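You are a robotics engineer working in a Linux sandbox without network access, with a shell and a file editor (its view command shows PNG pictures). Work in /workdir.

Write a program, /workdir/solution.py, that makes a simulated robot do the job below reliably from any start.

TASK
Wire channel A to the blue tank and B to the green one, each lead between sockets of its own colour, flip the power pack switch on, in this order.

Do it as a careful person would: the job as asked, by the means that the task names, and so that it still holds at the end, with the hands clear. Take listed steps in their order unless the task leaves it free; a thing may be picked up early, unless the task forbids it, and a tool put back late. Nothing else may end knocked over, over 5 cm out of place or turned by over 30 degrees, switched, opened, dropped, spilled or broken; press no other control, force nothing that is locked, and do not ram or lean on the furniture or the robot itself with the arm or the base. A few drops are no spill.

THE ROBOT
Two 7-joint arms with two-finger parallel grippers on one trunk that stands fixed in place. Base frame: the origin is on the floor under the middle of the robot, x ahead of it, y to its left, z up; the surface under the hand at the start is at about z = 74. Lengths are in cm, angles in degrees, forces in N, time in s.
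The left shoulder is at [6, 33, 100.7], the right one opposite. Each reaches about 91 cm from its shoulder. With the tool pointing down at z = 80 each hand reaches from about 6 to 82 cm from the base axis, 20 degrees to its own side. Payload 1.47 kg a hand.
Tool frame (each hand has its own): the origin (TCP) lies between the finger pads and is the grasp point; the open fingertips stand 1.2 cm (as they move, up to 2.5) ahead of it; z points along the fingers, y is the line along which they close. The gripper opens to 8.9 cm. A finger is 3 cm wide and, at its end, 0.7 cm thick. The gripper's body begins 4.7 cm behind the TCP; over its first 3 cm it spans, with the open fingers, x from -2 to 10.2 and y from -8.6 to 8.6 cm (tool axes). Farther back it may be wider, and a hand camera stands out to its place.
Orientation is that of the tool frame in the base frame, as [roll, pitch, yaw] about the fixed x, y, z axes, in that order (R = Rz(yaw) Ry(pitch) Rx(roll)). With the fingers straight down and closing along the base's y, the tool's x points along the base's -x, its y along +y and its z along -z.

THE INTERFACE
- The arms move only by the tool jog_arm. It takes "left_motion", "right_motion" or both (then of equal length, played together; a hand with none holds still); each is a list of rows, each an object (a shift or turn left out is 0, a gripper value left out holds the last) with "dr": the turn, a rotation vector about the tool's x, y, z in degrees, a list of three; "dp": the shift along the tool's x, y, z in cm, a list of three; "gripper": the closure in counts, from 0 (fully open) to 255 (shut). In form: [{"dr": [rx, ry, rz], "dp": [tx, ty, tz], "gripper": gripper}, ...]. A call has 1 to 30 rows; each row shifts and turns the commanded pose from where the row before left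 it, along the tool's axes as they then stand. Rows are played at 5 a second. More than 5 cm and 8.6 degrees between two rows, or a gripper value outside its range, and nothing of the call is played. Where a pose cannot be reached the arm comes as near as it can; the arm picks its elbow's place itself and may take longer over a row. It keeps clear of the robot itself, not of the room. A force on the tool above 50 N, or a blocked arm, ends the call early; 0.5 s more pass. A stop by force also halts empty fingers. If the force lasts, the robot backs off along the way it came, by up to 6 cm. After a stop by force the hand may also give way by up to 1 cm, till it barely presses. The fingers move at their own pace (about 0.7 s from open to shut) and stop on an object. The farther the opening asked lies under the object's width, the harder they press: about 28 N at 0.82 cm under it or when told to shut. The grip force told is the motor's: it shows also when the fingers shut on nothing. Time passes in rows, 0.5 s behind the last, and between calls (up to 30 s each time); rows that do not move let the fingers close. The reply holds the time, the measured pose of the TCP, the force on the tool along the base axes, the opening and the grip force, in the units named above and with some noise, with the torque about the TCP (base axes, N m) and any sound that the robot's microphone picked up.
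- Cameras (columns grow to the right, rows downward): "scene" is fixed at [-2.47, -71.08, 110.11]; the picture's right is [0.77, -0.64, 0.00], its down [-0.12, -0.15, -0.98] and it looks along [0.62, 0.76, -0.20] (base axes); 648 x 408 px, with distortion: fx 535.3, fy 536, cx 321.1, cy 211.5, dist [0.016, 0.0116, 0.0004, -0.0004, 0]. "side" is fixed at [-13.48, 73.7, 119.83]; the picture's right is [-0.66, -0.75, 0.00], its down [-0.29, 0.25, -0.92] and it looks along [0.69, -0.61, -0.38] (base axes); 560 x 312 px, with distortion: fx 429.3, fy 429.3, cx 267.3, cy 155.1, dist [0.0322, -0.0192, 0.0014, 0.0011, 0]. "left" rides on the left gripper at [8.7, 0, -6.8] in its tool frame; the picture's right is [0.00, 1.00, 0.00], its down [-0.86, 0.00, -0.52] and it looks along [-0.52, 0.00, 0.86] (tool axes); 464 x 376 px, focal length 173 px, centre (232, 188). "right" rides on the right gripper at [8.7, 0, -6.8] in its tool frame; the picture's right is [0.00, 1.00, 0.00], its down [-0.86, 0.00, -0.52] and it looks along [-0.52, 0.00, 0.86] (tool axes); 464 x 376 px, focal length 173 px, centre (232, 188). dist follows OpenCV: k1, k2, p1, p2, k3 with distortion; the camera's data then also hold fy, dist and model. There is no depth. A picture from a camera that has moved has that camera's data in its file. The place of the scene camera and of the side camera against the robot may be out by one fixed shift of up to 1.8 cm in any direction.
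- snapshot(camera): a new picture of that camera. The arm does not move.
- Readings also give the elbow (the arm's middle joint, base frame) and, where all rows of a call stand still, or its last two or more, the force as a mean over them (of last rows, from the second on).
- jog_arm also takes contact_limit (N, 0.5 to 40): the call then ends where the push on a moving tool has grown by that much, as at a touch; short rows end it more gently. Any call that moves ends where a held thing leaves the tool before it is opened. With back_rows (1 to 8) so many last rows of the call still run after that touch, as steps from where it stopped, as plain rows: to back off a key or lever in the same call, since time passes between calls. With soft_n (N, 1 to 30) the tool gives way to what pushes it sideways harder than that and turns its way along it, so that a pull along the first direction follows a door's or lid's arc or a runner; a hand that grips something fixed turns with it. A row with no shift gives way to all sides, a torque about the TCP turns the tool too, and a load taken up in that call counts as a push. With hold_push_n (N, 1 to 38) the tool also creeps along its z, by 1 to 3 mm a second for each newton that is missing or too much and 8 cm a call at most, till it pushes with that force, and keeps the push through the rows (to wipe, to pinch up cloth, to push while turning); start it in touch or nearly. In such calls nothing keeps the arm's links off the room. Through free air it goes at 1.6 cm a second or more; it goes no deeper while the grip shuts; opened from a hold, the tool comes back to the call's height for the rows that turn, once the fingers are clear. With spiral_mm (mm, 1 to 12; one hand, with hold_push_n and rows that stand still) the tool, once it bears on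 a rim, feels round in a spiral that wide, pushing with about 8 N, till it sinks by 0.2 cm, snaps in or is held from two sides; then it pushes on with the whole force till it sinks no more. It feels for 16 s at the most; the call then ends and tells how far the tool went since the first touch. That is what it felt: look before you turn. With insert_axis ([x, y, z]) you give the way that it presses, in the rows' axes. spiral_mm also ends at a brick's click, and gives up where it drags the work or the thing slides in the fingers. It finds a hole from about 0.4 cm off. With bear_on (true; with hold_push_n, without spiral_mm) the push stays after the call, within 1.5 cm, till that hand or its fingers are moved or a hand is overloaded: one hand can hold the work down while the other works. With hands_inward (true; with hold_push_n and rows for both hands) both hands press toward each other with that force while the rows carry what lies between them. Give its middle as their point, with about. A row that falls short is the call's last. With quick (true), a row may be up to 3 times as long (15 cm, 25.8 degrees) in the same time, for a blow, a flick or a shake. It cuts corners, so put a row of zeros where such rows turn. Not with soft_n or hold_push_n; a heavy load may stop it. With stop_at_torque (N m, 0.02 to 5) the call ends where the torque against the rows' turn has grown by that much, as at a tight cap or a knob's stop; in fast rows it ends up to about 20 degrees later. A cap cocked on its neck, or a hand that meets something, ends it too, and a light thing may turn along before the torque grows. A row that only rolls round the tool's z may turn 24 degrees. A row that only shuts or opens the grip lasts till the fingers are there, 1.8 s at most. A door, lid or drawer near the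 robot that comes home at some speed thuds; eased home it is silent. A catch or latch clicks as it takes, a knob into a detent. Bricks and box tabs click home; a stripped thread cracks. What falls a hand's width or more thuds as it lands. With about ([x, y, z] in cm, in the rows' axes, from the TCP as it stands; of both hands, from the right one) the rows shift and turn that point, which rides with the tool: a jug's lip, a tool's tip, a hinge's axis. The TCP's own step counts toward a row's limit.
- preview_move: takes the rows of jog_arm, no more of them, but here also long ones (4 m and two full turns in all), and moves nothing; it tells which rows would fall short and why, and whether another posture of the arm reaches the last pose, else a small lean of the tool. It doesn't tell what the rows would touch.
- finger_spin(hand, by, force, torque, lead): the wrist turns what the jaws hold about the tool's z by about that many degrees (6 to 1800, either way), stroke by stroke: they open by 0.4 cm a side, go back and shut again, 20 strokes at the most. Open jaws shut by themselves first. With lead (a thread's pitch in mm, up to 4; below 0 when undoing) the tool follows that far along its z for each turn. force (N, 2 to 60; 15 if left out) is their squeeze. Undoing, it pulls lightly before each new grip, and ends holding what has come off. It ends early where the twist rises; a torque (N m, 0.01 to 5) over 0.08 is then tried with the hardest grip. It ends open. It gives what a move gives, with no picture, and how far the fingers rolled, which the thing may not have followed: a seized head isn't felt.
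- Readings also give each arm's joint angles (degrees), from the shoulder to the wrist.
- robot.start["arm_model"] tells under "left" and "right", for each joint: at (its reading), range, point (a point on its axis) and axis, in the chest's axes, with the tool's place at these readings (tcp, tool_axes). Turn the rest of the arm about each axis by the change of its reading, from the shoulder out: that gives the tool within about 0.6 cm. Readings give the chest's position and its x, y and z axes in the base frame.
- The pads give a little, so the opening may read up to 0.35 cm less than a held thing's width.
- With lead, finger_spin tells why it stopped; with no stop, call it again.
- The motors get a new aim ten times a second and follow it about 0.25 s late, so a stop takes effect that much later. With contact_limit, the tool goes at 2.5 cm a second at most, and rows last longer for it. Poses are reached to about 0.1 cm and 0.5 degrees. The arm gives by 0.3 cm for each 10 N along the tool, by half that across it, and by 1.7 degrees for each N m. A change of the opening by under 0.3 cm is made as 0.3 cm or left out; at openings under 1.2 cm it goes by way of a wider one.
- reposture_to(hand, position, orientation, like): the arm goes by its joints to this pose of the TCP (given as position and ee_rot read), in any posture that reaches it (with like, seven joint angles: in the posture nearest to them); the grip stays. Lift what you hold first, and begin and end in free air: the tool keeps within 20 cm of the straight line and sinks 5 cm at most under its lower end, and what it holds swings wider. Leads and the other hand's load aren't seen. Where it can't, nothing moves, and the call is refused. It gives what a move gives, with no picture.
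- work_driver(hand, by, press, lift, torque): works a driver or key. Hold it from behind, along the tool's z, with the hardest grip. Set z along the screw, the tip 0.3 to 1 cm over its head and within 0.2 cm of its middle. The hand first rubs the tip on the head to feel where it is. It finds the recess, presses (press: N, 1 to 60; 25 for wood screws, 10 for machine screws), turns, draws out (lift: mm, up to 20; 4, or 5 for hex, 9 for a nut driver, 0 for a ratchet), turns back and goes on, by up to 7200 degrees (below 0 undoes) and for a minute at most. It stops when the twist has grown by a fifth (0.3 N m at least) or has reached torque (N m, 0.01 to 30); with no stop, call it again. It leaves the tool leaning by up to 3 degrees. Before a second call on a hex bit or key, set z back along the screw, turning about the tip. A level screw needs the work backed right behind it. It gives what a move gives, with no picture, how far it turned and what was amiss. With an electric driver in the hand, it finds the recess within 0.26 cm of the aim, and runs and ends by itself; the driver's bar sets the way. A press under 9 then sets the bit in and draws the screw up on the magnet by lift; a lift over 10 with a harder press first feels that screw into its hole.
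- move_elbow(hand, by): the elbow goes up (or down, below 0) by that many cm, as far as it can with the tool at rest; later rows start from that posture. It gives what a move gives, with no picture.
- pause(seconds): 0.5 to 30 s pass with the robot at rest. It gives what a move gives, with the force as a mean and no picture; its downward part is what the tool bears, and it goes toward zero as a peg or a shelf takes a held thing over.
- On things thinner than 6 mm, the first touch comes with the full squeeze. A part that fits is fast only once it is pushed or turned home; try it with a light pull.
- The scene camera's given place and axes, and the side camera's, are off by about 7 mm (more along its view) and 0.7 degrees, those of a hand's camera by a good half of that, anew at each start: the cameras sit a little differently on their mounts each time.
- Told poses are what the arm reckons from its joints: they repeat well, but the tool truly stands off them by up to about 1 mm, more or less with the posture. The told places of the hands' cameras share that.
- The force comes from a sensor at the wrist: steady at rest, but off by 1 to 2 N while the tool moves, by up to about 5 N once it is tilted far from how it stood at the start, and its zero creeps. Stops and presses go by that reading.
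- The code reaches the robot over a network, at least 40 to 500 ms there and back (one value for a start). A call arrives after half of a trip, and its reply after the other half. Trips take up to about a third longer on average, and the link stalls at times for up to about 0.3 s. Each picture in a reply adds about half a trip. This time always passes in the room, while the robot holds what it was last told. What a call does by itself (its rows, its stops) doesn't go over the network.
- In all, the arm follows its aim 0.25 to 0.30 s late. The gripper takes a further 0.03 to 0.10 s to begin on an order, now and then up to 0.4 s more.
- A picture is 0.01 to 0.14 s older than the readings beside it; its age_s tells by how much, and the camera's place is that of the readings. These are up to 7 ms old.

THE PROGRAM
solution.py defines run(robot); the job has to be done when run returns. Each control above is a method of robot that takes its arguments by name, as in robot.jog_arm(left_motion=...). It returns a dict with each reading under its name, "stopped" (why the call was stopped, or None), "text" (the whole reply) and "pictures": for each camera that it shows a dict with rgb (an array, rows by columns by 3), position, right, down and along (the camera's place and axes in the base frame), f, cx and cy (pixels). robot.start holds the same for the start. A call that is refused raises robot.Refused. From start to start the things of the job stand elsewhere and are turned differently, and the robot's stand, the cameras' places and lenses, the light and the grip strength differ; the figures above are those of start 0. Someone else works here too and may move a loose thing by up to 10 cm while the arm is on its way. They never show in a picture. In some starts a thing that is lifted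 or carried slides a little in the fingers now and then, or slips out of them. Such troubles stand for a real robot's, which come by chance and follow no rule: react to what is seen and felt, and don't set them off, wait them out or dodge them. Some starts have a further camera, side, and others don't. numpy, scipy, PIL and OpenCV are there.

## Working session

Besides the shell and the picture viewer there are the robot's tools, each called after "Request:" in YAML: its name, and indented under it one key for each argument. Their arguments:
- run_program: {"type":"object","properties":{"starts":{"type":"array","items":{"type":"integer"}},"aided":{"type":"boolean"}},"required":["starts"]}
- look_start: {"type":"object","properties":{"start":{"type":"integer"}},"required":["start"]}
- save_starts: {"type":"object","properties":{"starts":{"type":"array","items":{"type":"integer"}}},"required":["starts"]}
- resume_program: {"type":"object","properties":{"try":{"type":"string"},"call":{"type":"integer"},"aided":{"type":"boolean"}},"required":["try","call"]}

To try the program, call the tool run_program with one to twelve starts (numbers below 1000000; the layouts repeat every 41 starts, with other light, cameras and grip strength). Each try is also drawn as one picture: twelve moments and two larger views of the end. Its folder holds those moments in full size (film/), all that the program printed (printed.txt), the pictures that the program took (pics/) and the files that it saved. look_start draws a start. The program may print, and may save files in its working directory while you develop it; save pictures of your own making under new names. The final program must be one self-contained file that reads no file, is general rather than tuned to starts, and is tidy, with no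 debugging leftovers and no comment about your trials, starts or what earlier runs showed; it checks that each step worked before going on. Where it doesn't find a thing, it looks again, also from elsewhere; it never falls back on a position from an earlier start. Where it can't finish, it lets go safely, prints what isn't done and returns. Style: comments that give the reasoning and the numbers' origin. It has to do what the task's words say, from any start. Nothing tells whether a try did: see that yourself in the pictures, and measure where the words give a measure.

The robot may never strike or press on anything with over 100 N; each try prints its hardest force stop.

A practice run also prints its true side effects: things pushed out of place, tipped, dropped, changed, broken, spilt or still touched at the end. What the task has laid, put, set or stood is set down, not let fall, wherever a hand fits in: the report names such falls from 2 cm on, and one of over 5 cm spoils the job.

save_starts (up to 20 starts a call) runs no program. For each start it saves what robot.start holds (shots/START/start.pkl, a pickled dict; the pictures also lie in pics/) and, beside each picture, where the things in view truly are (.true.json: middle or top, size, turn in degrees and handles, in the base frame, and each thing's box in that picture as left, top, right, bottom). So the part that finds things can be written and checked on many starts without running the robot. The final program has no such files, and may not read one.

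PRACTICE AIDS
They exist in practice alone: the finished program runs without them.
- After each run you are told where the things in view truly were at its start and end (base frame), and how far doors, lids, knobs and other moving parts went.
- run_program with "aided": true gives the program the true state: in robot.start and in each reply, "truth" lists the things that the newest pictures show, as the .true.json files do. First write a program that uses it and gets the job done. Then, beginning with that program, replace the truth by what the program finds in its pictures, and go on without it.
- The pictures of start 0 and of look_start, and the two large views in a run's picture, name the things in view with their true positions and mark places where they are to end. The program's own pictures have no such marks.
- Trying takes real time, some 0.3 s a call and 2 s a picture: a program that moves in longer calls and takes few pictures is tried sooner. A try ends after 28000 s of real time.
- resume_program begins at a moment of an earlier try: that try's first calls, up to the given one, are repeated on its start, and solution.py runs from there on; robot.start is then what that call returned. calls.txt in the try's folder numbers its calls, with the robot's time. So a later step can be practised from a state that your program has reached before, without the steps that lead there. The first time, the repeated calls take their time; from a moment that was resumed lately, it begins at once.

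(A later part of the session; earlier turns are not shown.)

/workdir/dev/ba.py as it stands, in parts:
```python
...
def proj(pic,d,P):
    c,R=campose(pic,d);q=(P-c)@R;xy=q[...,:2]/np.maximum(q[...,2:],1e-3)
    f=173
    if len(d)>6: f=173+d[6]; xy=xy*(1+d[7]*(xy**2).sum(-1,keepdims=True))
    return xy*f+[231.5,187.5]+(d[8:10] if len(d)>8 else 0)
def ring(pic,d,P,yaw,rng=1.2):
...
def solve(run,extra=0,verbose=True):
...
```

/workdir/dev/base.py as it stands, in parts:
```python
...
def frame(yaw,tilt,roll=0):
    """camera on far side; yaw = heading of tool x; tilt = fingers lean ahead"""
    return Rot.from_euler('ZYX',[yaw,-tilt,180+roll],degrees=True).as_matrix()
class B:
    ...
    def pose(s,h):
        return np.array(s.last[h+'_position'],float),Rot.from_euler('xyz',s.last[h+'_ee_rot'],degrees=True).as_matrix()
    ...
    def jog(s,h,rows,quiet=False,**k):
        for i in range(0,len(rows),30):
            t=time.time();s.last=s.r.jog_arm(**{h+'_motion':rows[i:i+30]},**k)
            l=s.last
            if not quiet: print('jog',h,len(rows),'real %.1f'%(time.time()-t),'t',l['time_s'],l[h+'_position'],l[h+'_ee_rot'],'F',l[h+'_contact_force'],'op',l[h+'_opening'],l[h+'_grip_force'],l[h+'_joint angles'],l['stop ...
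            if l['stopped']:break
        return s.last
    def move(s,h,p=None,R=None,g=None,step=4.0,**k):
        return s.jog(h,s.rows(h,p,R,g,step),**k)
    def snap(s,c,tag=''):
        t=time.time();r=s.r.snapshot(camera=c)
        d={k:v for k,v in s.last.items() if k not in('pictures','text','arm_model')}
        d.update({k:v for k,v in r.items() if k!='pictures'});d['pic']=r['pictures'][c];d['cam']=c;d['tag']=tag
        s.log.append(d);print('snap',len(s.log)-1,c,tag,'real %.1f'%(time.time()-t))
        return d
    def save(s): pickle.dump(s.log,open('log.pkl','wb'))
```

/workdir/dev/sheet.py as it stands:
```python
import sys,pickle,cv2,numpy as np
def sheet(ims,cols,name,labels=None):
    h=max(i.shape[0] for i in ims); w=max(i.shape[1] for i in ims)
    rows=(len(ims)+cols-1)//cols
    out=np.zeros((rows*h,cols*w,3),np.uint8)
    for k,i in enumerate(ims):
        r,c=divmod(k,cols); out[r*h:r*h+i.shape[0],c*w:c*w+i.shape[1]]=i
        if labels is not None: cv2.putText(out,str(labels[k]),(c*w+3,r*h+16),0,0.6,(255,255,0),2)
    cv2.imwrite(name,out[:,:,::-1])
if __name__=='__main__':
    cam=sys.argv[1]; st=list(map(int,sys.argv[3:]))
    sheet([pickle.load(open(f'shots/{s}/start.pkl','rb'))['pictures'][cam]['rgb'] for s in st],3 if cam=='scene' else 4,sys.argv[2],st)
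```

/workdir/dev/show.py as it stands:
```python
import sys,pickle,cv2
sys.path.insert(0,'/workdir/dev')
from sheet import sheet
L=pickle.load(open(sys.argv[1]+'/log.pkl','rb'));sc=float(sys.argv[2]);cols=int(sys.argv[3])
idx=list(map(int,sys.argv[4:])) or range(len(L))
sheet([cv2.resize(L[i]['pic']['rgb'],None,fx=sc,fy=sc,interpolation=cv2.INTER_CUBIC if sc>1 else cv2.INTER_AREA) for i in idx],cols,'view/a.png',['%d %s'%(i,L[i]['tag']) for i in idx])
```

View /workdir/view/a.png

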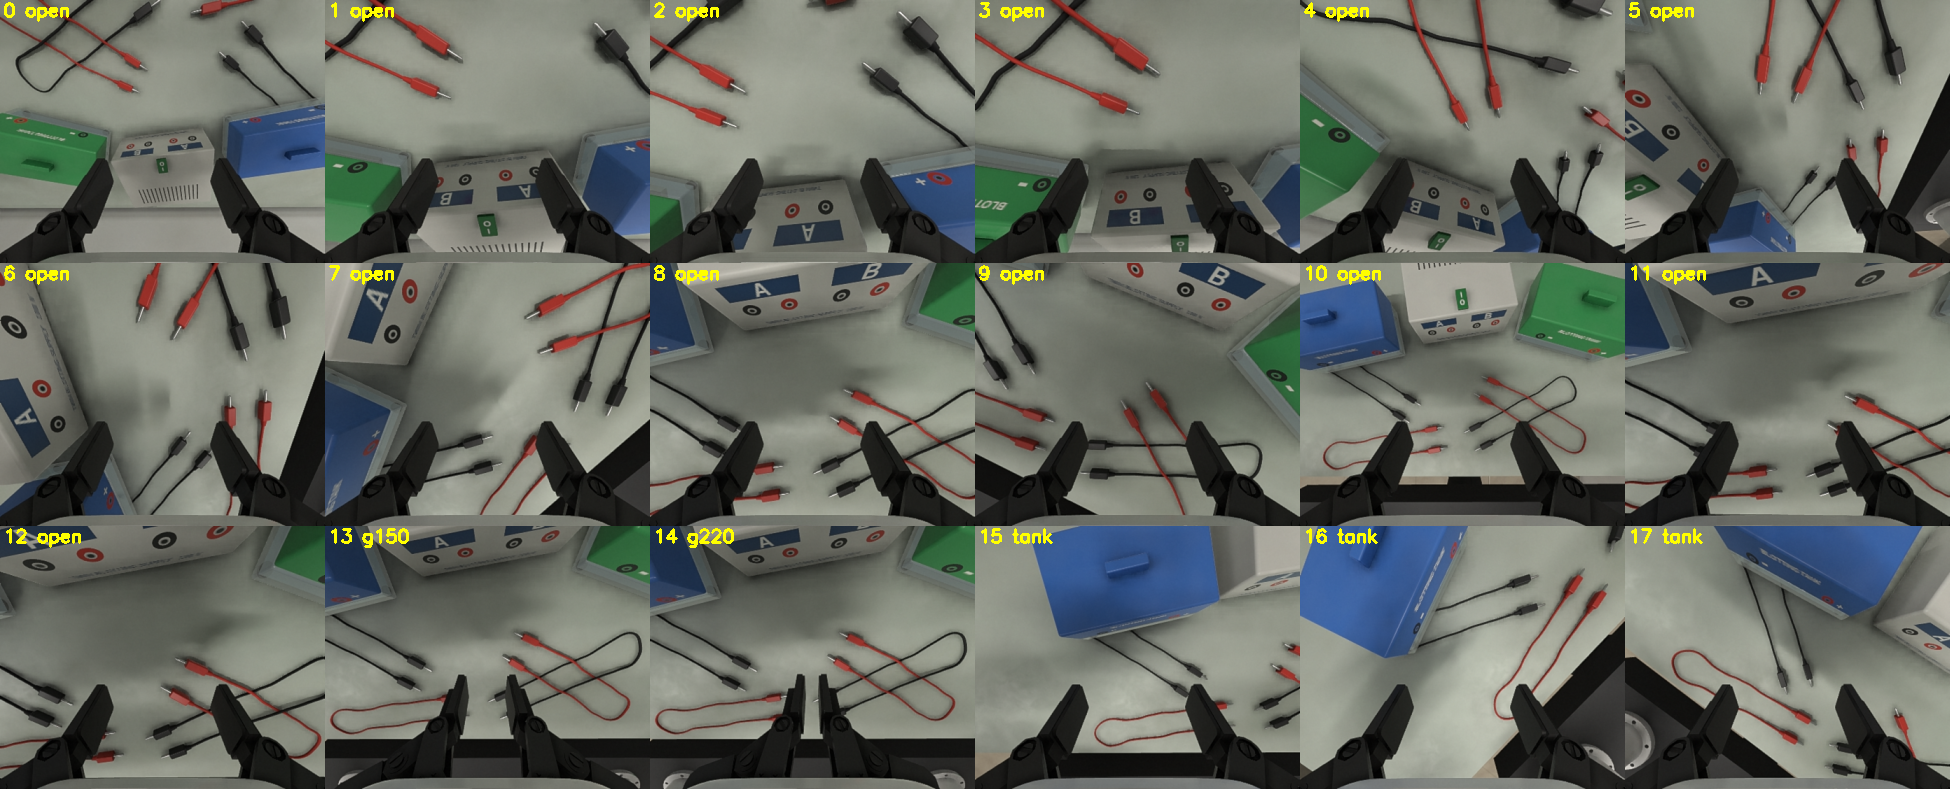

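```bash
cd /workdir; cat > dev/m1.py <<'E'
from ba import *
from sheet import sheet
L,o=solve('runs/003_start17',0,False)
T={(t['name'],tuple(t['centre'])):t for l in L for t in l['truth']}
def rect(pic,d,P,u,v,w,h,s):
    gx=np.arange(-w,w,s);gy=np.arange(-h,h,s);G=P+gx[None,:,None]*u+gy[:,None,None]*v
    uv=proj(pic,d,G).astype(np.float32);im=cv2.remap(pic['rgb'],uv[...,0],uv[...,1],cv2.INTER_CUBIC)
    im=(255*(im/255.)**0.7).astype(np.uint8)
    for x in range(-int(w),int(w)+1):
        for y in range(-int(h),int(h)+1): cv2.circle(im,(int(round((x+w)/s)),int(round((y+h)/s))),3 if x==y==0 else 1,(255,255,0),-1)
    return im
c=np.array([45.4,-6.9,74.6]);e=min((np.array(q) for t in T.values() if 'corners' in t for q in t['corners']),key=lambda q:np.linalg.norm(q-c));print(e,np.linalg.norm(c-e))
u=(c-e)/np.linalg.norm(c-e);v=np.cross(u,[0,0,1])
ims=[rect(L[i]['pic'],o['left'][0],c+[0,0,dz],u,v,4,1.6,0.01) for i in(1,3) for dz in(0,0.6)]
for name,i,h in(('blue',5,'left'),('green',23,'right')):
    t=[t for t in T.values() if name in t['name']][0];a=np.radians(t['yaw']+90);n=np.array([np.cos(a),np.sin(a),0]);P=np.array(t['centre'])-6.1*n;P[2]=79
    ims.append(rect(L[0 if h=='left' else 18]['pic'],o[h][0],P,np.cross(n,[0,0,1]),np.array([0,0,-1]),12,5.5,0.03))
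sheet(ims,2,'view/a.png')
for run in ('runs/003_start17','runs/003_start3'):
  L,o=solve(run,0,False);T={(t['name'],tuple(t['centre'])):t for l in L for t in l['truth']}
  for name in('blue','green'):
    t=[t for t in T.values() if name in t['name']][0];a=np.radians(t['yaw']+90);n=np.array([np.cos(a),np.sin(a),0]);l=np.cross([0,0,1],n)
    for s in(6,-6):
        P=np.array(t['centre'])-6.1*n+s*l;P[2]=78.6
        obs=[(x['pic'],o[x['cam']][0],q[0]) for x in L for q in [ring(x['pic'],o[x['cam']][0],P,a,1.)] if q]
        if len(obs)<2: continue
        r=least_squares(lambda x:np.concatenate([proj(p,d,x)-uv for p,d,uv in obs]),P,loss='soft_l1')
        print(name,len(obs),(r.x-t['centre'])@n,(r.x-t['centre'])@l,r.x[2],r.fun.std())
E
python3 dev/m1.py
```

```text
[44.3 -9.3 74.6] 2.640075756488818
blue 6 -6.134490655076687 5.937934258678313 78.79115927051724 0.19995249753322503
blue 17 -6.04570084818349 -6.041683324938313 78.76415155894107 0.4123228012440283
green 20 -6.059380641406537 5.964543484241518 78.74322650236152 0.462626300096266
green 7 -6.055358632738026 -6.008607512964937 78.76651523697335 0.2763481191776263
blue 6 -5.941180621764134 6.15048100070483 78.730675664935 0.9611813960193167
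blue 5 -6.286442359480811 -6.119136340889375 78.99430089863638 1.1095641783690031
green 12 -6.161452004612058 6.053978643859594 78.81105854636888 0.8592636734641432
green 4 -6.212543252282585 -5.858502734538654 78.91950561050139 0.9236514067033873
```

View /workdir/view/a.png

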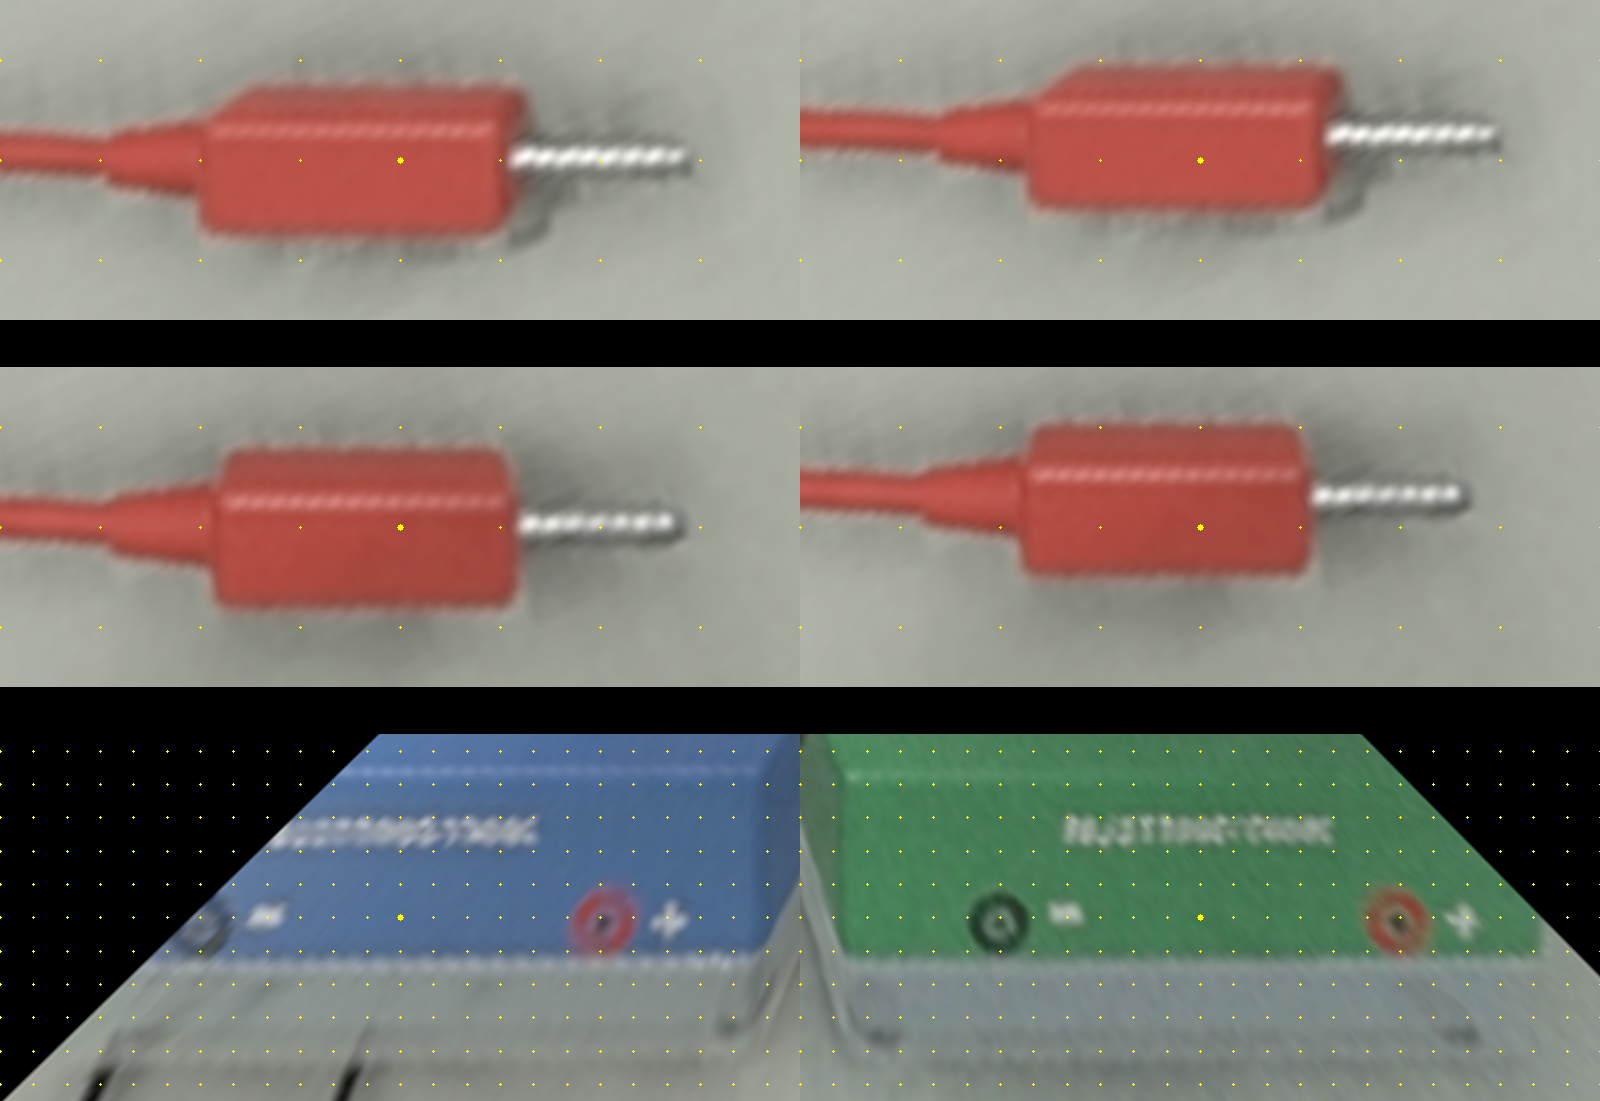

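```bash
cd /workdir; cat >> dev/base.py <<'E'
import builtins
def print(*a):
    with open('dbg.txt','a') as f: builtins.print(*a,file=f)
E
cat > dev/e3.py <<'E'
TILT=10
def unit(a): a=np.radians(a);return np.array([np.cos(a),np.sin(a),0])
def plugs(tr):
    ends=[np.array(q) for t in tr if 'corners' in t for q in t['corners']]
    out=[]
    for t in tr:
        if 'plug' in t['name']:
            c=np.array(t['centre']);e=min(ends,key=lambda q:abs(np.linalg.norm(q-c)-2.65));u=(c-e)/np.linalg.norm(c-e)
            out.append((t['name'].split()[0],c-0.35*u,np.degrees(np.arctan2(u[1],u[0])),t))
    return out
def run(robot):
    b=B(robot)
    T={t['name']:t for t in robot.start['truth']}
    def sock(name,lat):
        t=T[name];a=t['yaw']+90;p=np.array(t['centre'])-t['size'][1]/2*unit(a)+lat*unit(a+90);p[2]=78.8;return p,a
    def extra(): print('   ',[l for l in b.last['text'].split('\n') if not l.startswith(('left_','right_','chest','time_s')) and 'joints allow' not in l])
    def look():
        tr=b.snap('side')['truth']+b.snap('scene')['truth']
        for t in tr:
            if 'plug' not in t['name'] and 'lead' not in t['name']:
                if T[t['name']]['centre']!=t['centre']: print('MOVED',t)
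                T[t['name']]=t
        return tr
    try:
        b.move('right',[33,-35,100],frame(90,0));b.move('right',[35,-35,100],frame(60,10))
        b.move('left',[36,25,100],frame(-90,0))
        jobs=[('left','black',[40.9,13.2],'blue blotting tank',6),('left','black',[36.7,15.9],'power pack',7.1),
              ('left','red',[33.6,7.8],'blue blotting tank',-6),('left','red',[28.7,7],'power pack',2.9)]
        for h,col,xy,dev,lat in jobs:
            tr=look()
            _,c,yaw,t=min((p for p in plugs(tr) if p[0]==col and p[1][2]<76),key=lambda p:np.linalg.norm(p[1][:2]-xy));print('PLUG',c,yaw)
            R=frame(yaw,TILT);tip=c-0.25*unit(yaw);tip[2]=74.12+1.5*np.sin(np.radians(TILT));p=tip-2.5*R[:,2]
            b.move(h,p+[0,0,10],R,g=165);b.move(h,p+[0,0,2],R);b.snap(h,'above');b.move(h,p,R,contact_limit=8);b.move(h,p,R,contact_limit=8)
            b.jog(h,[{'gripper':255}]);b.snap(h,'held')
            p0,R0=b.pose(h);pin=R0.T@(c+3.2*unit(yaw)-p0);pin[1]=0;print('pin',pin)
            b.move(h,p0+[0,0,4.2],R,contact_limit=12)
            s,a=sock(dev,lat);R=frame(a,TILT);n=unit(a)
            b.move(h,s-9*n-R@pin,R,contact_limit=12);extra();b.snap(h,'before')
            b.move(h,s-3*n-R@pin,R);b.snap(h,'near')
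            b.move(h,s-0.5*n-R@pin,R);b.move(h,s-0.5*n-R@pin,R)
            f=lambda:print('   truth',[(np.round([(np.array(t['centre'])-s)@n+2.85,(np.array(t['centre'])-s)@unit(a+90),t['centre'][2]-78.8],2),t['tilt']) for t in look() if 'plug' in t['name'] and np.linalg.norm(t['centre']-s)<4.5][:1])
            f()
            b.jog(h,[{}]*5,hold_push_n=25,spiral_mm=4,insert_axis=list(map(float,R.T@n)));extra();f()
            b.jog(h,[{'gripper':180}]);extra();p0,R0=b.pose(h);b.move(h,p0-0.5*n+[0,0,3]);b.move(h,p0-10*n+[0,0,4]);b.snap(h,'after');f()
    finally: b.save()
E
cat dev/base.py dev/e3.py > solution.py
```

```text
(no output)
```

Request:
run_program:
  starts: [17]
  aided: true

```text
start 17: the program ran to its end; ended at 134 s after 111 calls; force stops 0; side effects: none; picture: runs/004_start17/film.png
truly, at the start (base frame, cm): red lead middle [28.6, 22.9, 74.2]; red plug middle [28.7, 7.0, 74.6], turned 101.0 degrees; red plug middle [33.6, 7.8, 74.6], turned 103.0 degrees; black lead middle [47.2, 27.8, 74.2]; black plug middle [36.7, 15.9, 74.6], turned 61.0 degrees; black plug middle [40.9, 13.2, 74.6], turned 55.0 degrees; black lead middle [39.0, -17.4, 74.3]; black plug middle [29.6, -4.9, 74.6], turned 97.0 degrees; black plug middle [33.9, -2.2, 74.6], turned 116.0 degrees; red lead middle [35.3, -19.3, 74.4]; red plug middle [40.9, -4.8, 74.6], turned -121.0 degrees; red plug middle [45.4, -6.9, 74.6], turned -114.0 degrees; power pack switch middle [59.0, 0.4, 83.4], turned to -12.0 degrees (shut -12.0, open 12.0); blue blotting tank middle [55.8, 26.5, 79.3], turned -78.0 degrees; green blotting tank middle [58.6, -24.3, 79.3], turned -107.0 degrees; power pack middle [65.6, 1.4, 78.6], turned -81.0 degrees
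truly, at the end (base frame, cm): red lead middle [42.6, 9.7, 76.1]; red plug middle [55.1, 2.7, 78.8], turned -48.0 degrees; red plug middle [58.6, 16.7, 78.8], turned 155.0 degrees; black lead middle [48.5, 22.7, 75.8]; black plug middle [54.0, 6.8, 78.8], turned -69.0 degrees; black plug middle [51.4, 26.2, 78.8], turned -51.0 degrees; black lead middle [39.0, -17.4, 74.3]; black plug middle [29.6, -4.9, 74.6], turned 97.0 degrees; black plug middle [33.9, -2.2, 74.6], turned 116.0 degrees; red lead middle [35.3, -19.3, 74.4]; red plug middle [40.9, -4.8, 74.6], turned -121.0 degrees; red plug middle [45.4, -6.9, 74.6], turned -114.0 degrees; power pack switch middle [59.0, 0.4, 83.4], turned to -12.0 degrees (shut -12.0, open 12.0); power pack middle [65.6, 1.4, 78.6], turned -81.0 degrees; green blotting tank middle [58.6, -24.3, 79.3], turned -107.0 degrees; blue blotting tank middle [60.8, 26.2, 79.3], turned -51.0 degrees
truly, parts that move: power pack switch turns from -12 (shut) to 12 (open) degrees: -12 at the start, -12 to -12 on the way, -12 at the end
```

```bash
cd /workdir; grep -v '^snap' runs/004_start17/dbg.txt | sed -E 's/\[[-0-9., ]{35,}\]//; s/None \[\]//; s/jog left//' | cut -c1-420; python3 dev/show.py runs/004_start17 0.8 4 2 3 4 5 8 9 10 15 23 28 36 41 49 50 51
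```

```text
jog right 12 real 2.0 t 3.0 [32.96, -35.0, 100.02] [-179.9, 0.0, 89.9] F [-0.1, -0.1, -0.1] op 8.88 0.1  
jog right 4 real 1.0 t 4.5 [35.1, -34.98, 100.03] [-179.9, -10.1, 59.9] F [-0.1, 0.1, 0.0] op 8.88 0.1  
 12 real 2.0 t 7.6 [35.99, 25.0, 99.93] [179.8, 0.0, -90.0] F [0.0, -0.2, -0.2] op 8.88 0.0  
PLUG [41.08 13.5  74.6 ] -121.32869286780412
 5 real 1.1 t 9.6 [41.5, 14.15, 86.85] [180.0, -9.9, -121.5] F [-0.3, -0.5, -0.1] op 3.15 0.1  
 3 real 0.9 t 10.8 [41.44, 14.05, 78.85] [-179.9, -10.0, -121.4] F [0.1, -0.3, -0.3] op 3.15 0.0  
 1 real 1.0 t 12.4 [41.47, 14.02, 76.88] [-179.9, -10.0, -120.9] F [-0.2, 0.0, -0.1] op 3.15 0.0  
 1 real 0.6 t 13.3 [41.45, 14.03, 76.89] [-179.9, -9.9, -121.5] F [-0.2, 0.2, -0.1] op 3.15 0.1  
 1 real 1.5 t 14.3 [41.42, 14.18, 76.87] [-179.9, -9.9, -121.4] F [0.0, -0.1, -0.3] op 1.2 27.7  
pin [3.51 0.   2.92]
 2 real 5.1 t 16.8 [41.39, 14.16, 81.04] [-179.9, -9.9, -121.4] F [0.2, 0.0, -0.6] op 1.2 27.9  
 17 real 18.2 t 23.6 [35.96, 28.37, 81.11] [180.0, -9.8, 11.8] F [0.2, 0.1, -0.4] op 1.2 28.0  
    []
 2 real 2.8 t 25.0 [41.84, 29.68, 81.04] [-179.9, -9.8, 12.2] F [-0.1, 0.1, -0.4] op 1.2 27.8  
 1 real 1.9 t 26.0 [44.21, 30.15, 81.09] [179.7, -10.1, 12.2] F [-0.1, 0.1, 0.0] op 1.2 28.2  
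 1 real 1.9 t 26.9 [44.2, 30.15, 81.08] [-179.9, -9.8, 11.6] F [-0.3, 0.1, 0.1] op 1.2 27.8  
   truth [(array([-0.61,  0.02,  0.  ]), 90)]
 5 real 26.3 t 35.3 [51.19, 32.53, 80.88] [-176.8, -2.1, 5.0] F [1.6, 0.8, -0.9] op 1.25 28.2  stopped in row 5 (left hand): it sank and bears again, or is held from two sides; the commanded pose is now the measured one []
    ['the left tool went since the first touch: [5.86, 2.15, -0.19]', 'heard: snap', 'stopped in row 5 (left hand): it sank and bears again, or is held from two sides; the commanded pose is now the measured one']
MOVED {'name': 'blue blotting tank', 'centre': [59.2, 27.1, 79.3], 'size': [21.4, 12.2, 10.6], 'yaw': -87.0, 'tilt': 0, 'foot_top_z': [74.0, 84.6]}
   truth [(array([6.23, 0.92, 0.  ]), 91)]
 1 real 1.4 t 36.6 [51.13, 32.46, 80.87] [-176.7, -2.1, 5.5] F [-0.3, 0.5, -0.4] op 2.6 0.0  
    []
 1 real 0.6 t 37.5 [50.53, 32.4, 83.86] [-176.8, -2.1, 5.5] F [-0.3, 0.5, 0.2] op 2.6 0.1  
 3 real 0.9 t 38.8 [41.38, 30.39, 84.89] [-176.7, -2.3, 5.5] F [0.0, 0.4, -0.1] op 2.6 0.2  
   truth [(array([6.23, 0.92, 0.  ]), 91)]
PLUG [37.78 18.7  74.6 ] -121.32869286780412
 16 real 2.7 t 43.5 [38.18, 19.3, 86.86] [-179.9, -10.1, -121.3] F [0.3, 0.3, -0.4] op 3.12 0.1  
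 3 real 0.9 t 44.7 [38.11, 19.35, 78.78] [179.7, -10.2, -121.2] F [-0.3, 0.0, -0.3] op 3.12 0.2  
 1 real 1.0 t 46.3 [38.2, 19.28, 76.9] [-179.7, -9.7, -121.3] F [0.2, 0.2, 0.0] op 3.12 0.0  
 1 real 0.6 t 47.2 [38.06, 19.26, 76.8] [179.8, -10.2, -121.2] F [0.2, -0.2, -0.5] op 3.12 0.1  
 1 real 1.9 t 48.4 [38.11, 19.23, 76.8] [179.8, -10.2, -121.7] F [0.0, -0.1, -0.4] op 1.2 28.1  
pin [3.37 0.   2.84]
 2 real 5.7 t 50.9 [38.14, 19.26, 81.05] [179.8, -10.2, -121.2] F [0.4, 0.3, -0.4] op 1.2 27.4  
 17 real 21.0 t 57.6 [42.96, 5.35, 80.86] [-179.7, -10.3, 8.7] F [2.1, 6.2, -1.4] op 1.25 28.1  
    []
 2 real 3.0 t 58.8 [48.8, 5.54, 81.15] [179.8, -9.9, 9.3] F [0.2, 0.1, 0.2] op 1.2 28.2  
 1 real 2.6 t 59.8 [51.34, 6.29, 81.08] [179.9, -10.0, 9.2] F [0.1, 0.1, -0.1] op 1.2 27.8  
 1 real 2.4 t 60.7 [51.38, 6.36, 80.95] [179.9, -10.0, 8.8] F [0.0, 0.3, -0.2] op 1.2 27.6  
MOVED {'name': 'blue blotting tank', 'centre': [57.7, 24.0, 79.3], 'size': [21.4, 12.2, 10.6], 'yaw': -60.0, 'tilt': 0, 'foot_top_z': [74.0, 84.6]}
   truth [(array([-0.49,  0.02, -0.1 ]), 90)]
 5 real 11.2 t 65.2 [53.18, 6.65, 81.11] [-178.9, -7.7, 8.5] F [-2.0, -0.2, -0.3] op 1.2 28.0  stopped in row 5 (left hand): it sank and bears again, or is held from two sides; the commanded pose is now the measured one []
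    ['the left tool went since the first touch: [0.75, 0.09, 0.09]', 'stopped in row 5 (left hand): it sank and bears again, or is held from two sides; the commanded pose is now the measured one']
   truth [(array([1.24, 0.05, 0.1 ]), 88)]
 1 real 1.5 t 66.5 [53.19, 6.65, 81.12] [-178.9, -7.7, 8.4] F [0.2, 0.0, -0.3] op 2.6 0.0  
    []
 1 real 0.6 t 67.4 [52.71, 6.6, 84.01] [-178.8, -7.7, 8.4] F [0.1, 0.5, -0.4] op 2.6 0.1  
 3 real 0.8 t 68.7 [43.31, 5.12, 85.23] [-178.9, -7.8, 8.4] F [0.4, 0.3, -0.3] op 2.6 0.1  
   truth [(array([1.24, 0.05, 0.1 ]), 89)]
PLUG [33.55  8.15 74.6 ] -81.25383773744483
 12 real 2.0 t 72.5 [33.47, 8.8, 86.85] [179.7, -9.9, -81.5] F [-0.1, 0.1, -0.3] op 3.08 0.0  
 3 real 1.3 t 74.6 [33.45, 8.7, 78.81] [180.0, -10.2, -81.0] F [0.1, -0.1, -0.1] op 3.08 0.0  
 1 real 1.5 t 77.0 [33.48, 8.95, 76.86] [-179.7, -9.8, -81.4] F [0.4, 0.0, -0.2] op 3.08 0.0  
 1 real 0.6 t 77.9 [33.46, 8.88, 76.84] [180.0, -10.2, -81.4] F [-0.1, 0.0, -0.2] op 3.08 0.1  
 1 real 1.2 t 79.0 [33.46, 8.88, 76.83] [180.0, -10.2, -81.4] F [0.2, 0.1, -0.1] op 1.2 27.8  
pin [3.48 0.   2.89]
 2 real 4.9 t 81.4 [33.47, 8.83, 81.05] [179.7, -9.9, -80.8] F [0.1, 0.0, -0.6] op 1.2 28.0  
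 14 real 12.9 t 86.5 [44.23, 9.21, 81.08] [180.0, -9.9, 30.0] F [-0.1, 0.6, -0.1] op 1.2 28.5  
    []
 2 real 3.1 t 87.8 [49.48, 12.37, 81.1] [179.8, -10.3, 30.0] F [0.8, 0.6, -0.6] op 1.2 27.9  
 1 real 2.3 t 88.8 [51.44, 13.45, 80.99] [-179.7, -10.1, 29.8] F [0.1, 0.0, 0.3] op 1.2 27.7  
 1 real 2.3 t 89.6 [51.61, 13.56, 80.99] [180.0, -9.7, 29.9] F [0.1, 0.3, 0.0] op 1.2 27.8  
   truth [(array([-0.5 ,  0.03, -0.1 ]), 90)]
 5 real 30.3 t 98.5 [58.14, 16.5, 80.86] [178.2, -2.6, 36.4] F [-0.4, -0.5, 0.1] op 1.25 27.7  stopped in row 5 (left hand): it sank and bears again, or is held from two sides; the commanded pose is now the measured one []
    ['the left tool went since the first touch: [5.59, 2.46, -0.24]', 'stopped in row 5 (left hand): it sank and bears again, or is held from two sides; the commanded pose is now the measured one']
MOVED {'name': 'blue blotting tank', 'centre': [60.8, 26.2, 79.3], 'size': [21.4, 12.2, 10.6], 'yaw': -51.0, 'tilt': 0, 'foot_top_z': [74.0, 84.6]}
   truth [(array([ 6.13, -0.69, -0.1 ]), 91)]
 1 real 2.1 t 99.9 [58.14, 16.5, 80.86] [178.2, -2.6, 35.9] F [0.2, 0.3, -0.1] op 2.6 0.1  
    []
 1 real 0.6 t 100.7 [57.68, 16.23, 83.82] [178.2, -2.6, 35.9] F [0.0, 0.5, -0.4] op 2.6 0.1  
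 3 real 1.0 t 102.1 [49.48, 11.48, 84.87] [178.2, -2.7, 35.9] F [0.3, 0.3, 0.0] op 2.6 0.1  
   truth [(array([ 6.08, -0.77,  0.  ]), 91)]
PLUG [28.    2.45 74.6 ] -90.0
 16 real 2.7 t 106.7 [28.04, 3.13, 86.82] [-180.0, -10.0, -90.0] F [0.0, 0.1, -0.3] op 3.12 0.0  
 2 real 0.8 t 107.8 [28.03, 3.17, 78.83] [179.8, -10.0, -89.9] F [0.5, 0.0, -0.4] op 3.12 0.1  
 1 real 1.5 t 110.2 [28.01, 3.01, 76.84] [179.9, -10.0, -89.9] F [0.0, 0.1, -0.3] op 3.12 0.0  
 1 real 1.0 t 111.2 [28.0, 3.14, 76.83] [179.9, -10.0, -89.8] F [0.2, 0.0, -0.4] op 3.12 0.1  
 1 real 1.7 t 112.5 [28.0, 3.14, 76.83] [179.9, -10.0, -89.9] F [0.0, 0.0, -0.4] op 1.2 27.7  
pin [3.44 0.   2.87]
 2 real 6.4 t 115.0 [27.96, 3.16, 81.09] [-179.6, -9.7, -90.0] F [-0.1, -0.2, -0.7] op 1.2 28.2  
 13 real 21.8 t 122.8 [43.55, 0.73, 81.03] [179.8, -10.0, 8.7] F [0.1, 0.3, 0.0] op 1.2 28.1  
    []
 2 real 2.7 t 124.1 [49.42, 1.9, 80.97] [179.8, -10.1, 9.1] F [0.2, 0.4, -0.1] op 1.2 28.1  
 1 real 2.8 t 125.3 [51.87, 2.14, 81.01] [-179.9, -9.7, 9.0] F [0.3, 0.6, -0.3] op 1.2 27.4  
 1 real 1.7 t 126.1 [51.99, 2.15, 81.12] [-179.9, -9.7, 9.1] F [0.1, 0.4, -0.2] op 1.2 28.0  
   truth [(array([-0.44,  0.06,  0.1 ]), 90)]
 5 real 10.3 t 130.3 [54.12, 2.51, 81.12] [-178.5, -7.6, 8.9] F [-1.5, 0.1, 0.1] op 1.2 28.2  stopped in row 5 (left hand): it sank and bears again, or is held from two sides; the commanded pose is now the measured one []
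    ['the left tool went since the first touch: [1.13, 0.13, 0.08]', 'heard: snap', 'stopped in row 5 (left hand): it sank and bears again, or is held from two sides; the commanded pose is now the measured one']
   truth [(array([1.68, 0.03, 0.1 ]), 88)]
 1 real 1.6 t 131.7 [54.13, 2.5, 81.13] [-178.4, -7.7, 8.9] F [0.0, 0.1, -0.3] op 2.6 0.1  
    []
 1 real 0.6 t 132.6 [53.66, 2.41, 84.06] [-178.4, -7.7, 8.9] F [0.1, 0.1, 0.0] op 2.6 0.0  
 3 real 0.8 t 133.8 [44.22, 0.97, 85.16] [-178.5, -7.8, 8.9] F [0.0, 0.1, 0.1] op 2.6 0.0  
   truth [(array([1.68, 0.03, 0.  ]), 89)]
```

View /workdir/view/a.png

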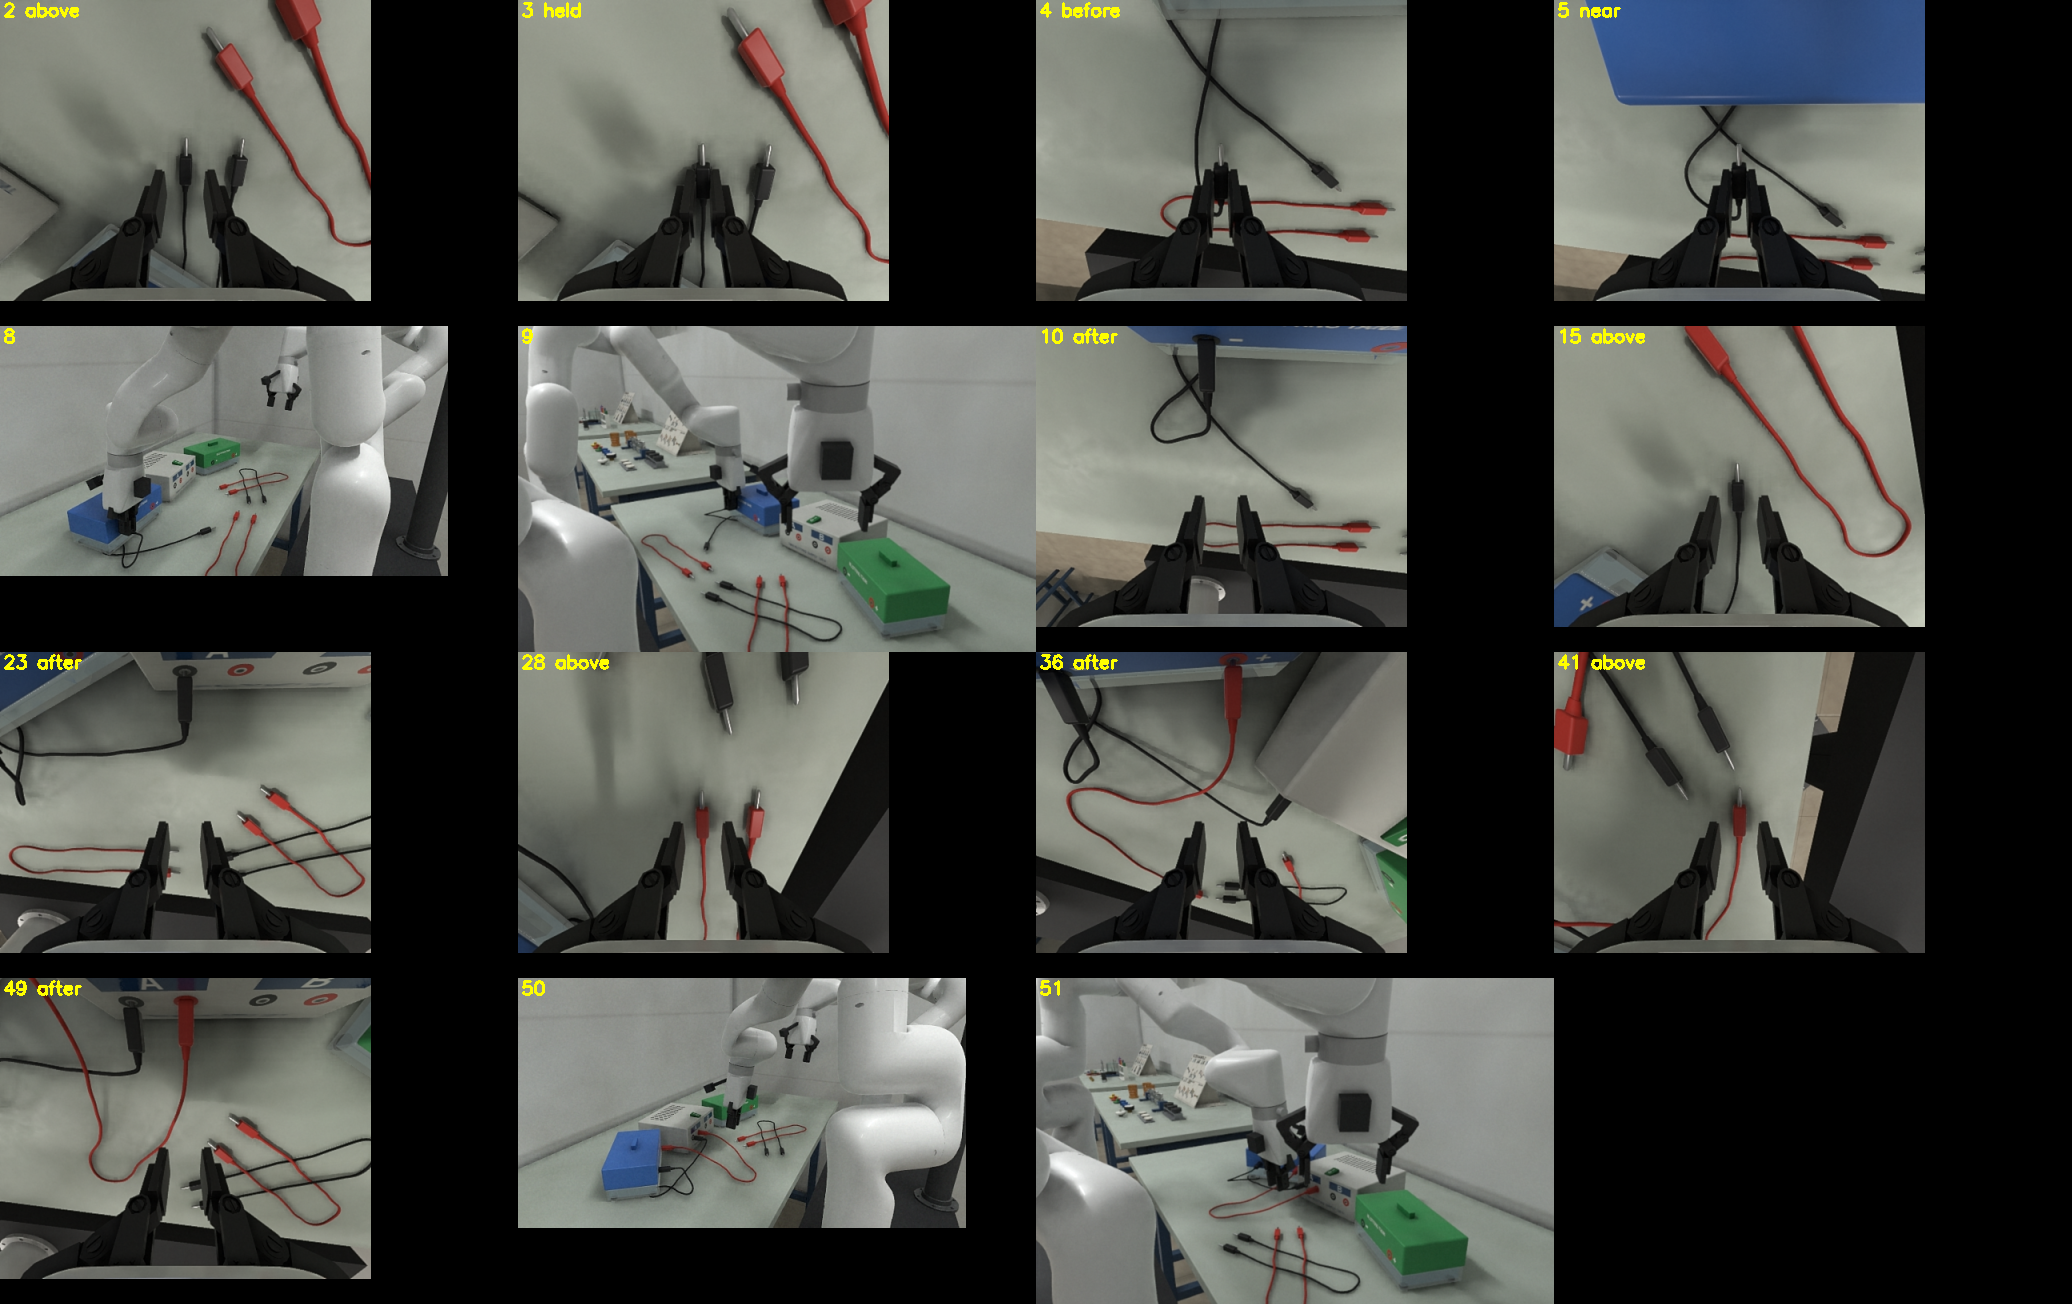

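```bash
cd /workdir; cut -c1-110 runs/004_start17/calls.txt | sed -n '1,3p;12,26p;46,54p'
cat > dev/e4.py <<'E'
def unit(a): a=np.radians(a);return np.array([np.cos(a),np.sin(a),0])
def run(robot):
    b=B(robot);h='left'
    p0,R0=b.pose(h);a=12 if p0[1]>20 else 9;n=unit(a);l=unit(a+90);M=np.array([n,l,[0,0,1]])
    for i in range(22):
        b.jog(h,[{'dp':list(map(float,R0.T@n*0.15))}],quiet=True);L=b.last
        print(i,M@(b.pose(h)[0]-p0),L[h+'_ee_rot'],'F',M@L[h+'_contact_force'],'M',M@L[h+'_moment'],[x for x in L['text'].split('\n') if 'heard' in x],L.get('heard'))
        if i%4==1: print('    ',[(t['name'],t['centre'],t['yaw']) for t in b.snap('side')['truth'] if 'yaw' in t and np.linalg.norm(t['centre']-p0)<16 and t['centre'][2]>76])
E
cat dev/base.py dev/e4.py > solution.py
```

```text
1 3.0 s jog_arm
2 4.5 s jog_arm
3 7.6 s jog_arm
12 14.4 s snapshot
13 16.8 s jog_arm
14 23.6 s jog_arm
15 23.7 s snapshot
16 25.0 s jog_arm
17 25.1 s snapshot
18 26.0 s jog_arm
19 26.9 s jog_arm
20 26.9 s snapshot
21 27.1 s snapshot
22 35.3 s jog_arm
23 35.4 s snapshot
24 35.5 s snapshot
25 36.6 s jog_arm
26 37.5 s jog_arm
46 60.7 s jog_arm
47 60.8 s snapshot
48 60.9 s snapshot
49 65.2 s jog_arm
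50 65.3 s snapshot
51 65.4 s snapshot
52 66.5 s jog_arm
53 67.4 s jog_arm
54 68.7 s jog_arm
```

Request:
resume_program:
  try: "runs/004_start17"
  call: 19
  aided: true

```text
start 17: the program ran to its end; ended at 47 s after 28 calls; force stops 0; side effects: bl black lead0 b is still touched; picture: runs/005_start17/film.png
truly, at the start (base frame, cm): red lead middle [28.6, 22.9, 74.2]; red plug middle [28.7, 7.0, 74.6], turned 101.0 degrees; red plug middle [33.6, 7.8, 74.6], turned 103.0 degrees; black lead middle [47.2, 27.8, 74.2]; black plug middle [36.7, 15.9, 74.6], turned 61.0 degrees; black plug middle [40.9, 13.2, 74.6], turned 55.0 degrees; black lead middle [39.0, -17.4, 74.3]; black plug middle [29.6, -4.9, 74.6], turned 97.0 degrees; black plug middle [33.9, -2.2, 74.6], turned 116.0 degrees; red lead middle [35.3, -19.3, 74.4]; red plug middle [40.9, -4.8, 74.6], turned -121.0 degrees; red plug middle [45.4, -6.9, 74.6], turned -114.0 degrees; power pack switch middle [59.0, 0.4, 83.4], turned to -12.0 degrees (shut -12.0, open 12.0); blue blotting tank middle [55.8, 26.5, 79.3], turned -78.0 degrees; green blotting tank middle [58.6, -24.3, 79.3], turned -107.0 degrees; power pack middle [65.6, 1.4, 78.6], turned -81.0 degrees
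truly, at the end (base frame, cm): red lead middle [28.6, 22.9, 74.2]; red plug middle [28.7, 7.0, 74.6], turned 101.0 degrees; red plug middle [33.6, 7.8, 74.6], turned 103.0 degrees; black lead middle [44.7, 31.0, 74.9]; black plug middle [36.7, 15.9, 74.6], turned 72.0 degrees; black plug middle [47.4, 30.8, 78.8], turned -91.0 degrees; black lead middle [39.0, -17.4, 74.3]; black plug middle [29.6, -4.9, 74.6], turned 97.0 degrees; black plug middle [33.9, -2.2, 74.6], turned 116.0 degrees; red lead middle [35.3, -19.3, 74.4]; red plug middle [40.9, -4.8, 74.6], turned -121.0 degrees; red plug middle [45.4, -6.9, 74.6], turned -114.0 degrees; power pack switch middle [59.0, 0.4, 83.4], turned to -12.0 degrees (shut -12.0, open 12.0); blue blotting tank middle [55.8, 26.5, 79.3], turned -78.0 degrees; green blotting tank middle [58.6, -24.3, 79.3], turned -107.0 degrees; power pack middle [65.6, 1.4, 78.6], turned -81.0 degrees
truly, parts that move: power pack switch turns from -12 (shut) to 12 (open) degrees: -12 at the start, -12 to -12 on the way, -12 at the end
```

Request:
resume_program:
  try: "runs/004_start17"
  call: 46
  aided: true

```text
start 17: the program ran to its end; ended at 81 s after 28 calls; force stops 0; side effects: bl black lead0 a is still touched; picture: runs/006_start17/film.png
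truly, at the start (base frame, cm): red lead middle [28.6, 22.9, 74.2]; red plug middle [28.7, 7.0, 74.6], turned 101.0 degrees; red plug middle [33.6, 7.8, 74.6], turned 103.0 degrees; black lead middle [47.2, 27.8, 74.2]; black plug middle [36.7, 15.9, 74.6], turned 61.0 degrees; black plug middle [40.9, 13.2, 74.6], turned 55.0 degrees; black lead middle [39.0, -17.4, 74.3]; black plug middle [29.6, -4.9, 74.6], turned 97.0 degrees; black plug middle [33.9, -2.2, 74.6], turned 116.0 degrees; red lead middle [35.3, -19.3, 74.4]; red plug middle [40.9, -4.8, 74.6], turned -121.0 degrees; red plug middle [45.4, -6.9, 74.6], turned -114.0 degrees; power pack switch middle [59.0, 0.4, 83.4], turned to -12.0 degrees (shut -12.0, open 12.0); blue blotting tank middle [55.8, 26.5, 79.3], turned -78.0 degrees; green blotting tank middle [58.6, -24.3, 79.3], turned -107.0 degrees; power pack middle [65.6, 1.4, 78.6], turned -81.0 degrees
truly, at the end (base frame, cm): red lead middle [28.6, 22.9, 74.2]; red plug middle [28.7, 7.0, 74.6], turned 101.0 degrees; red plug middle [33.6, 7.8, 74.6], turned 103.0 degrees; black lead middle [46.7, 22.4, 75.6]; black plug middle [54.4, 6.9, 78.8], turned -48.0 degrees; black plug middle [48.4, 25.5, 78.8], turned -62.0 degrees; black lead middle [39.0, -17.4, 74.3]; black plug middle [29.6, -4.9, 74.6], turned 97.0 degrees; black plug middle [33.9, -2.2, 74.6], turned 116.0 degrees; red lead middle [35.3, -19.3, 74.4]; red plug middle [40.9, -4.8, 74.6], turned -121.0 degrees; red plug middle [45.4, -6.9, 74.6], turned -114.0 degrees; power pack switch middle [59.0, 0.4, 83.4], turned to -12.0 degrees (shut -12.0, open 12.0); power pack middle [65.6, 1.4, 78.6], turned -81.0 degrees; blue blotting tank middle [57.7, 24.0, 79.3],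 turned -60.0 degrees; green blotting tank middle [58.6, -24.3, 79.3], turned -107.0 degrees
truly, parts that move: power pack switch turns from -12 (shut) to 12 (open) degrees: -12 at the start, -12 to -12 on the way, -12 at the end
```

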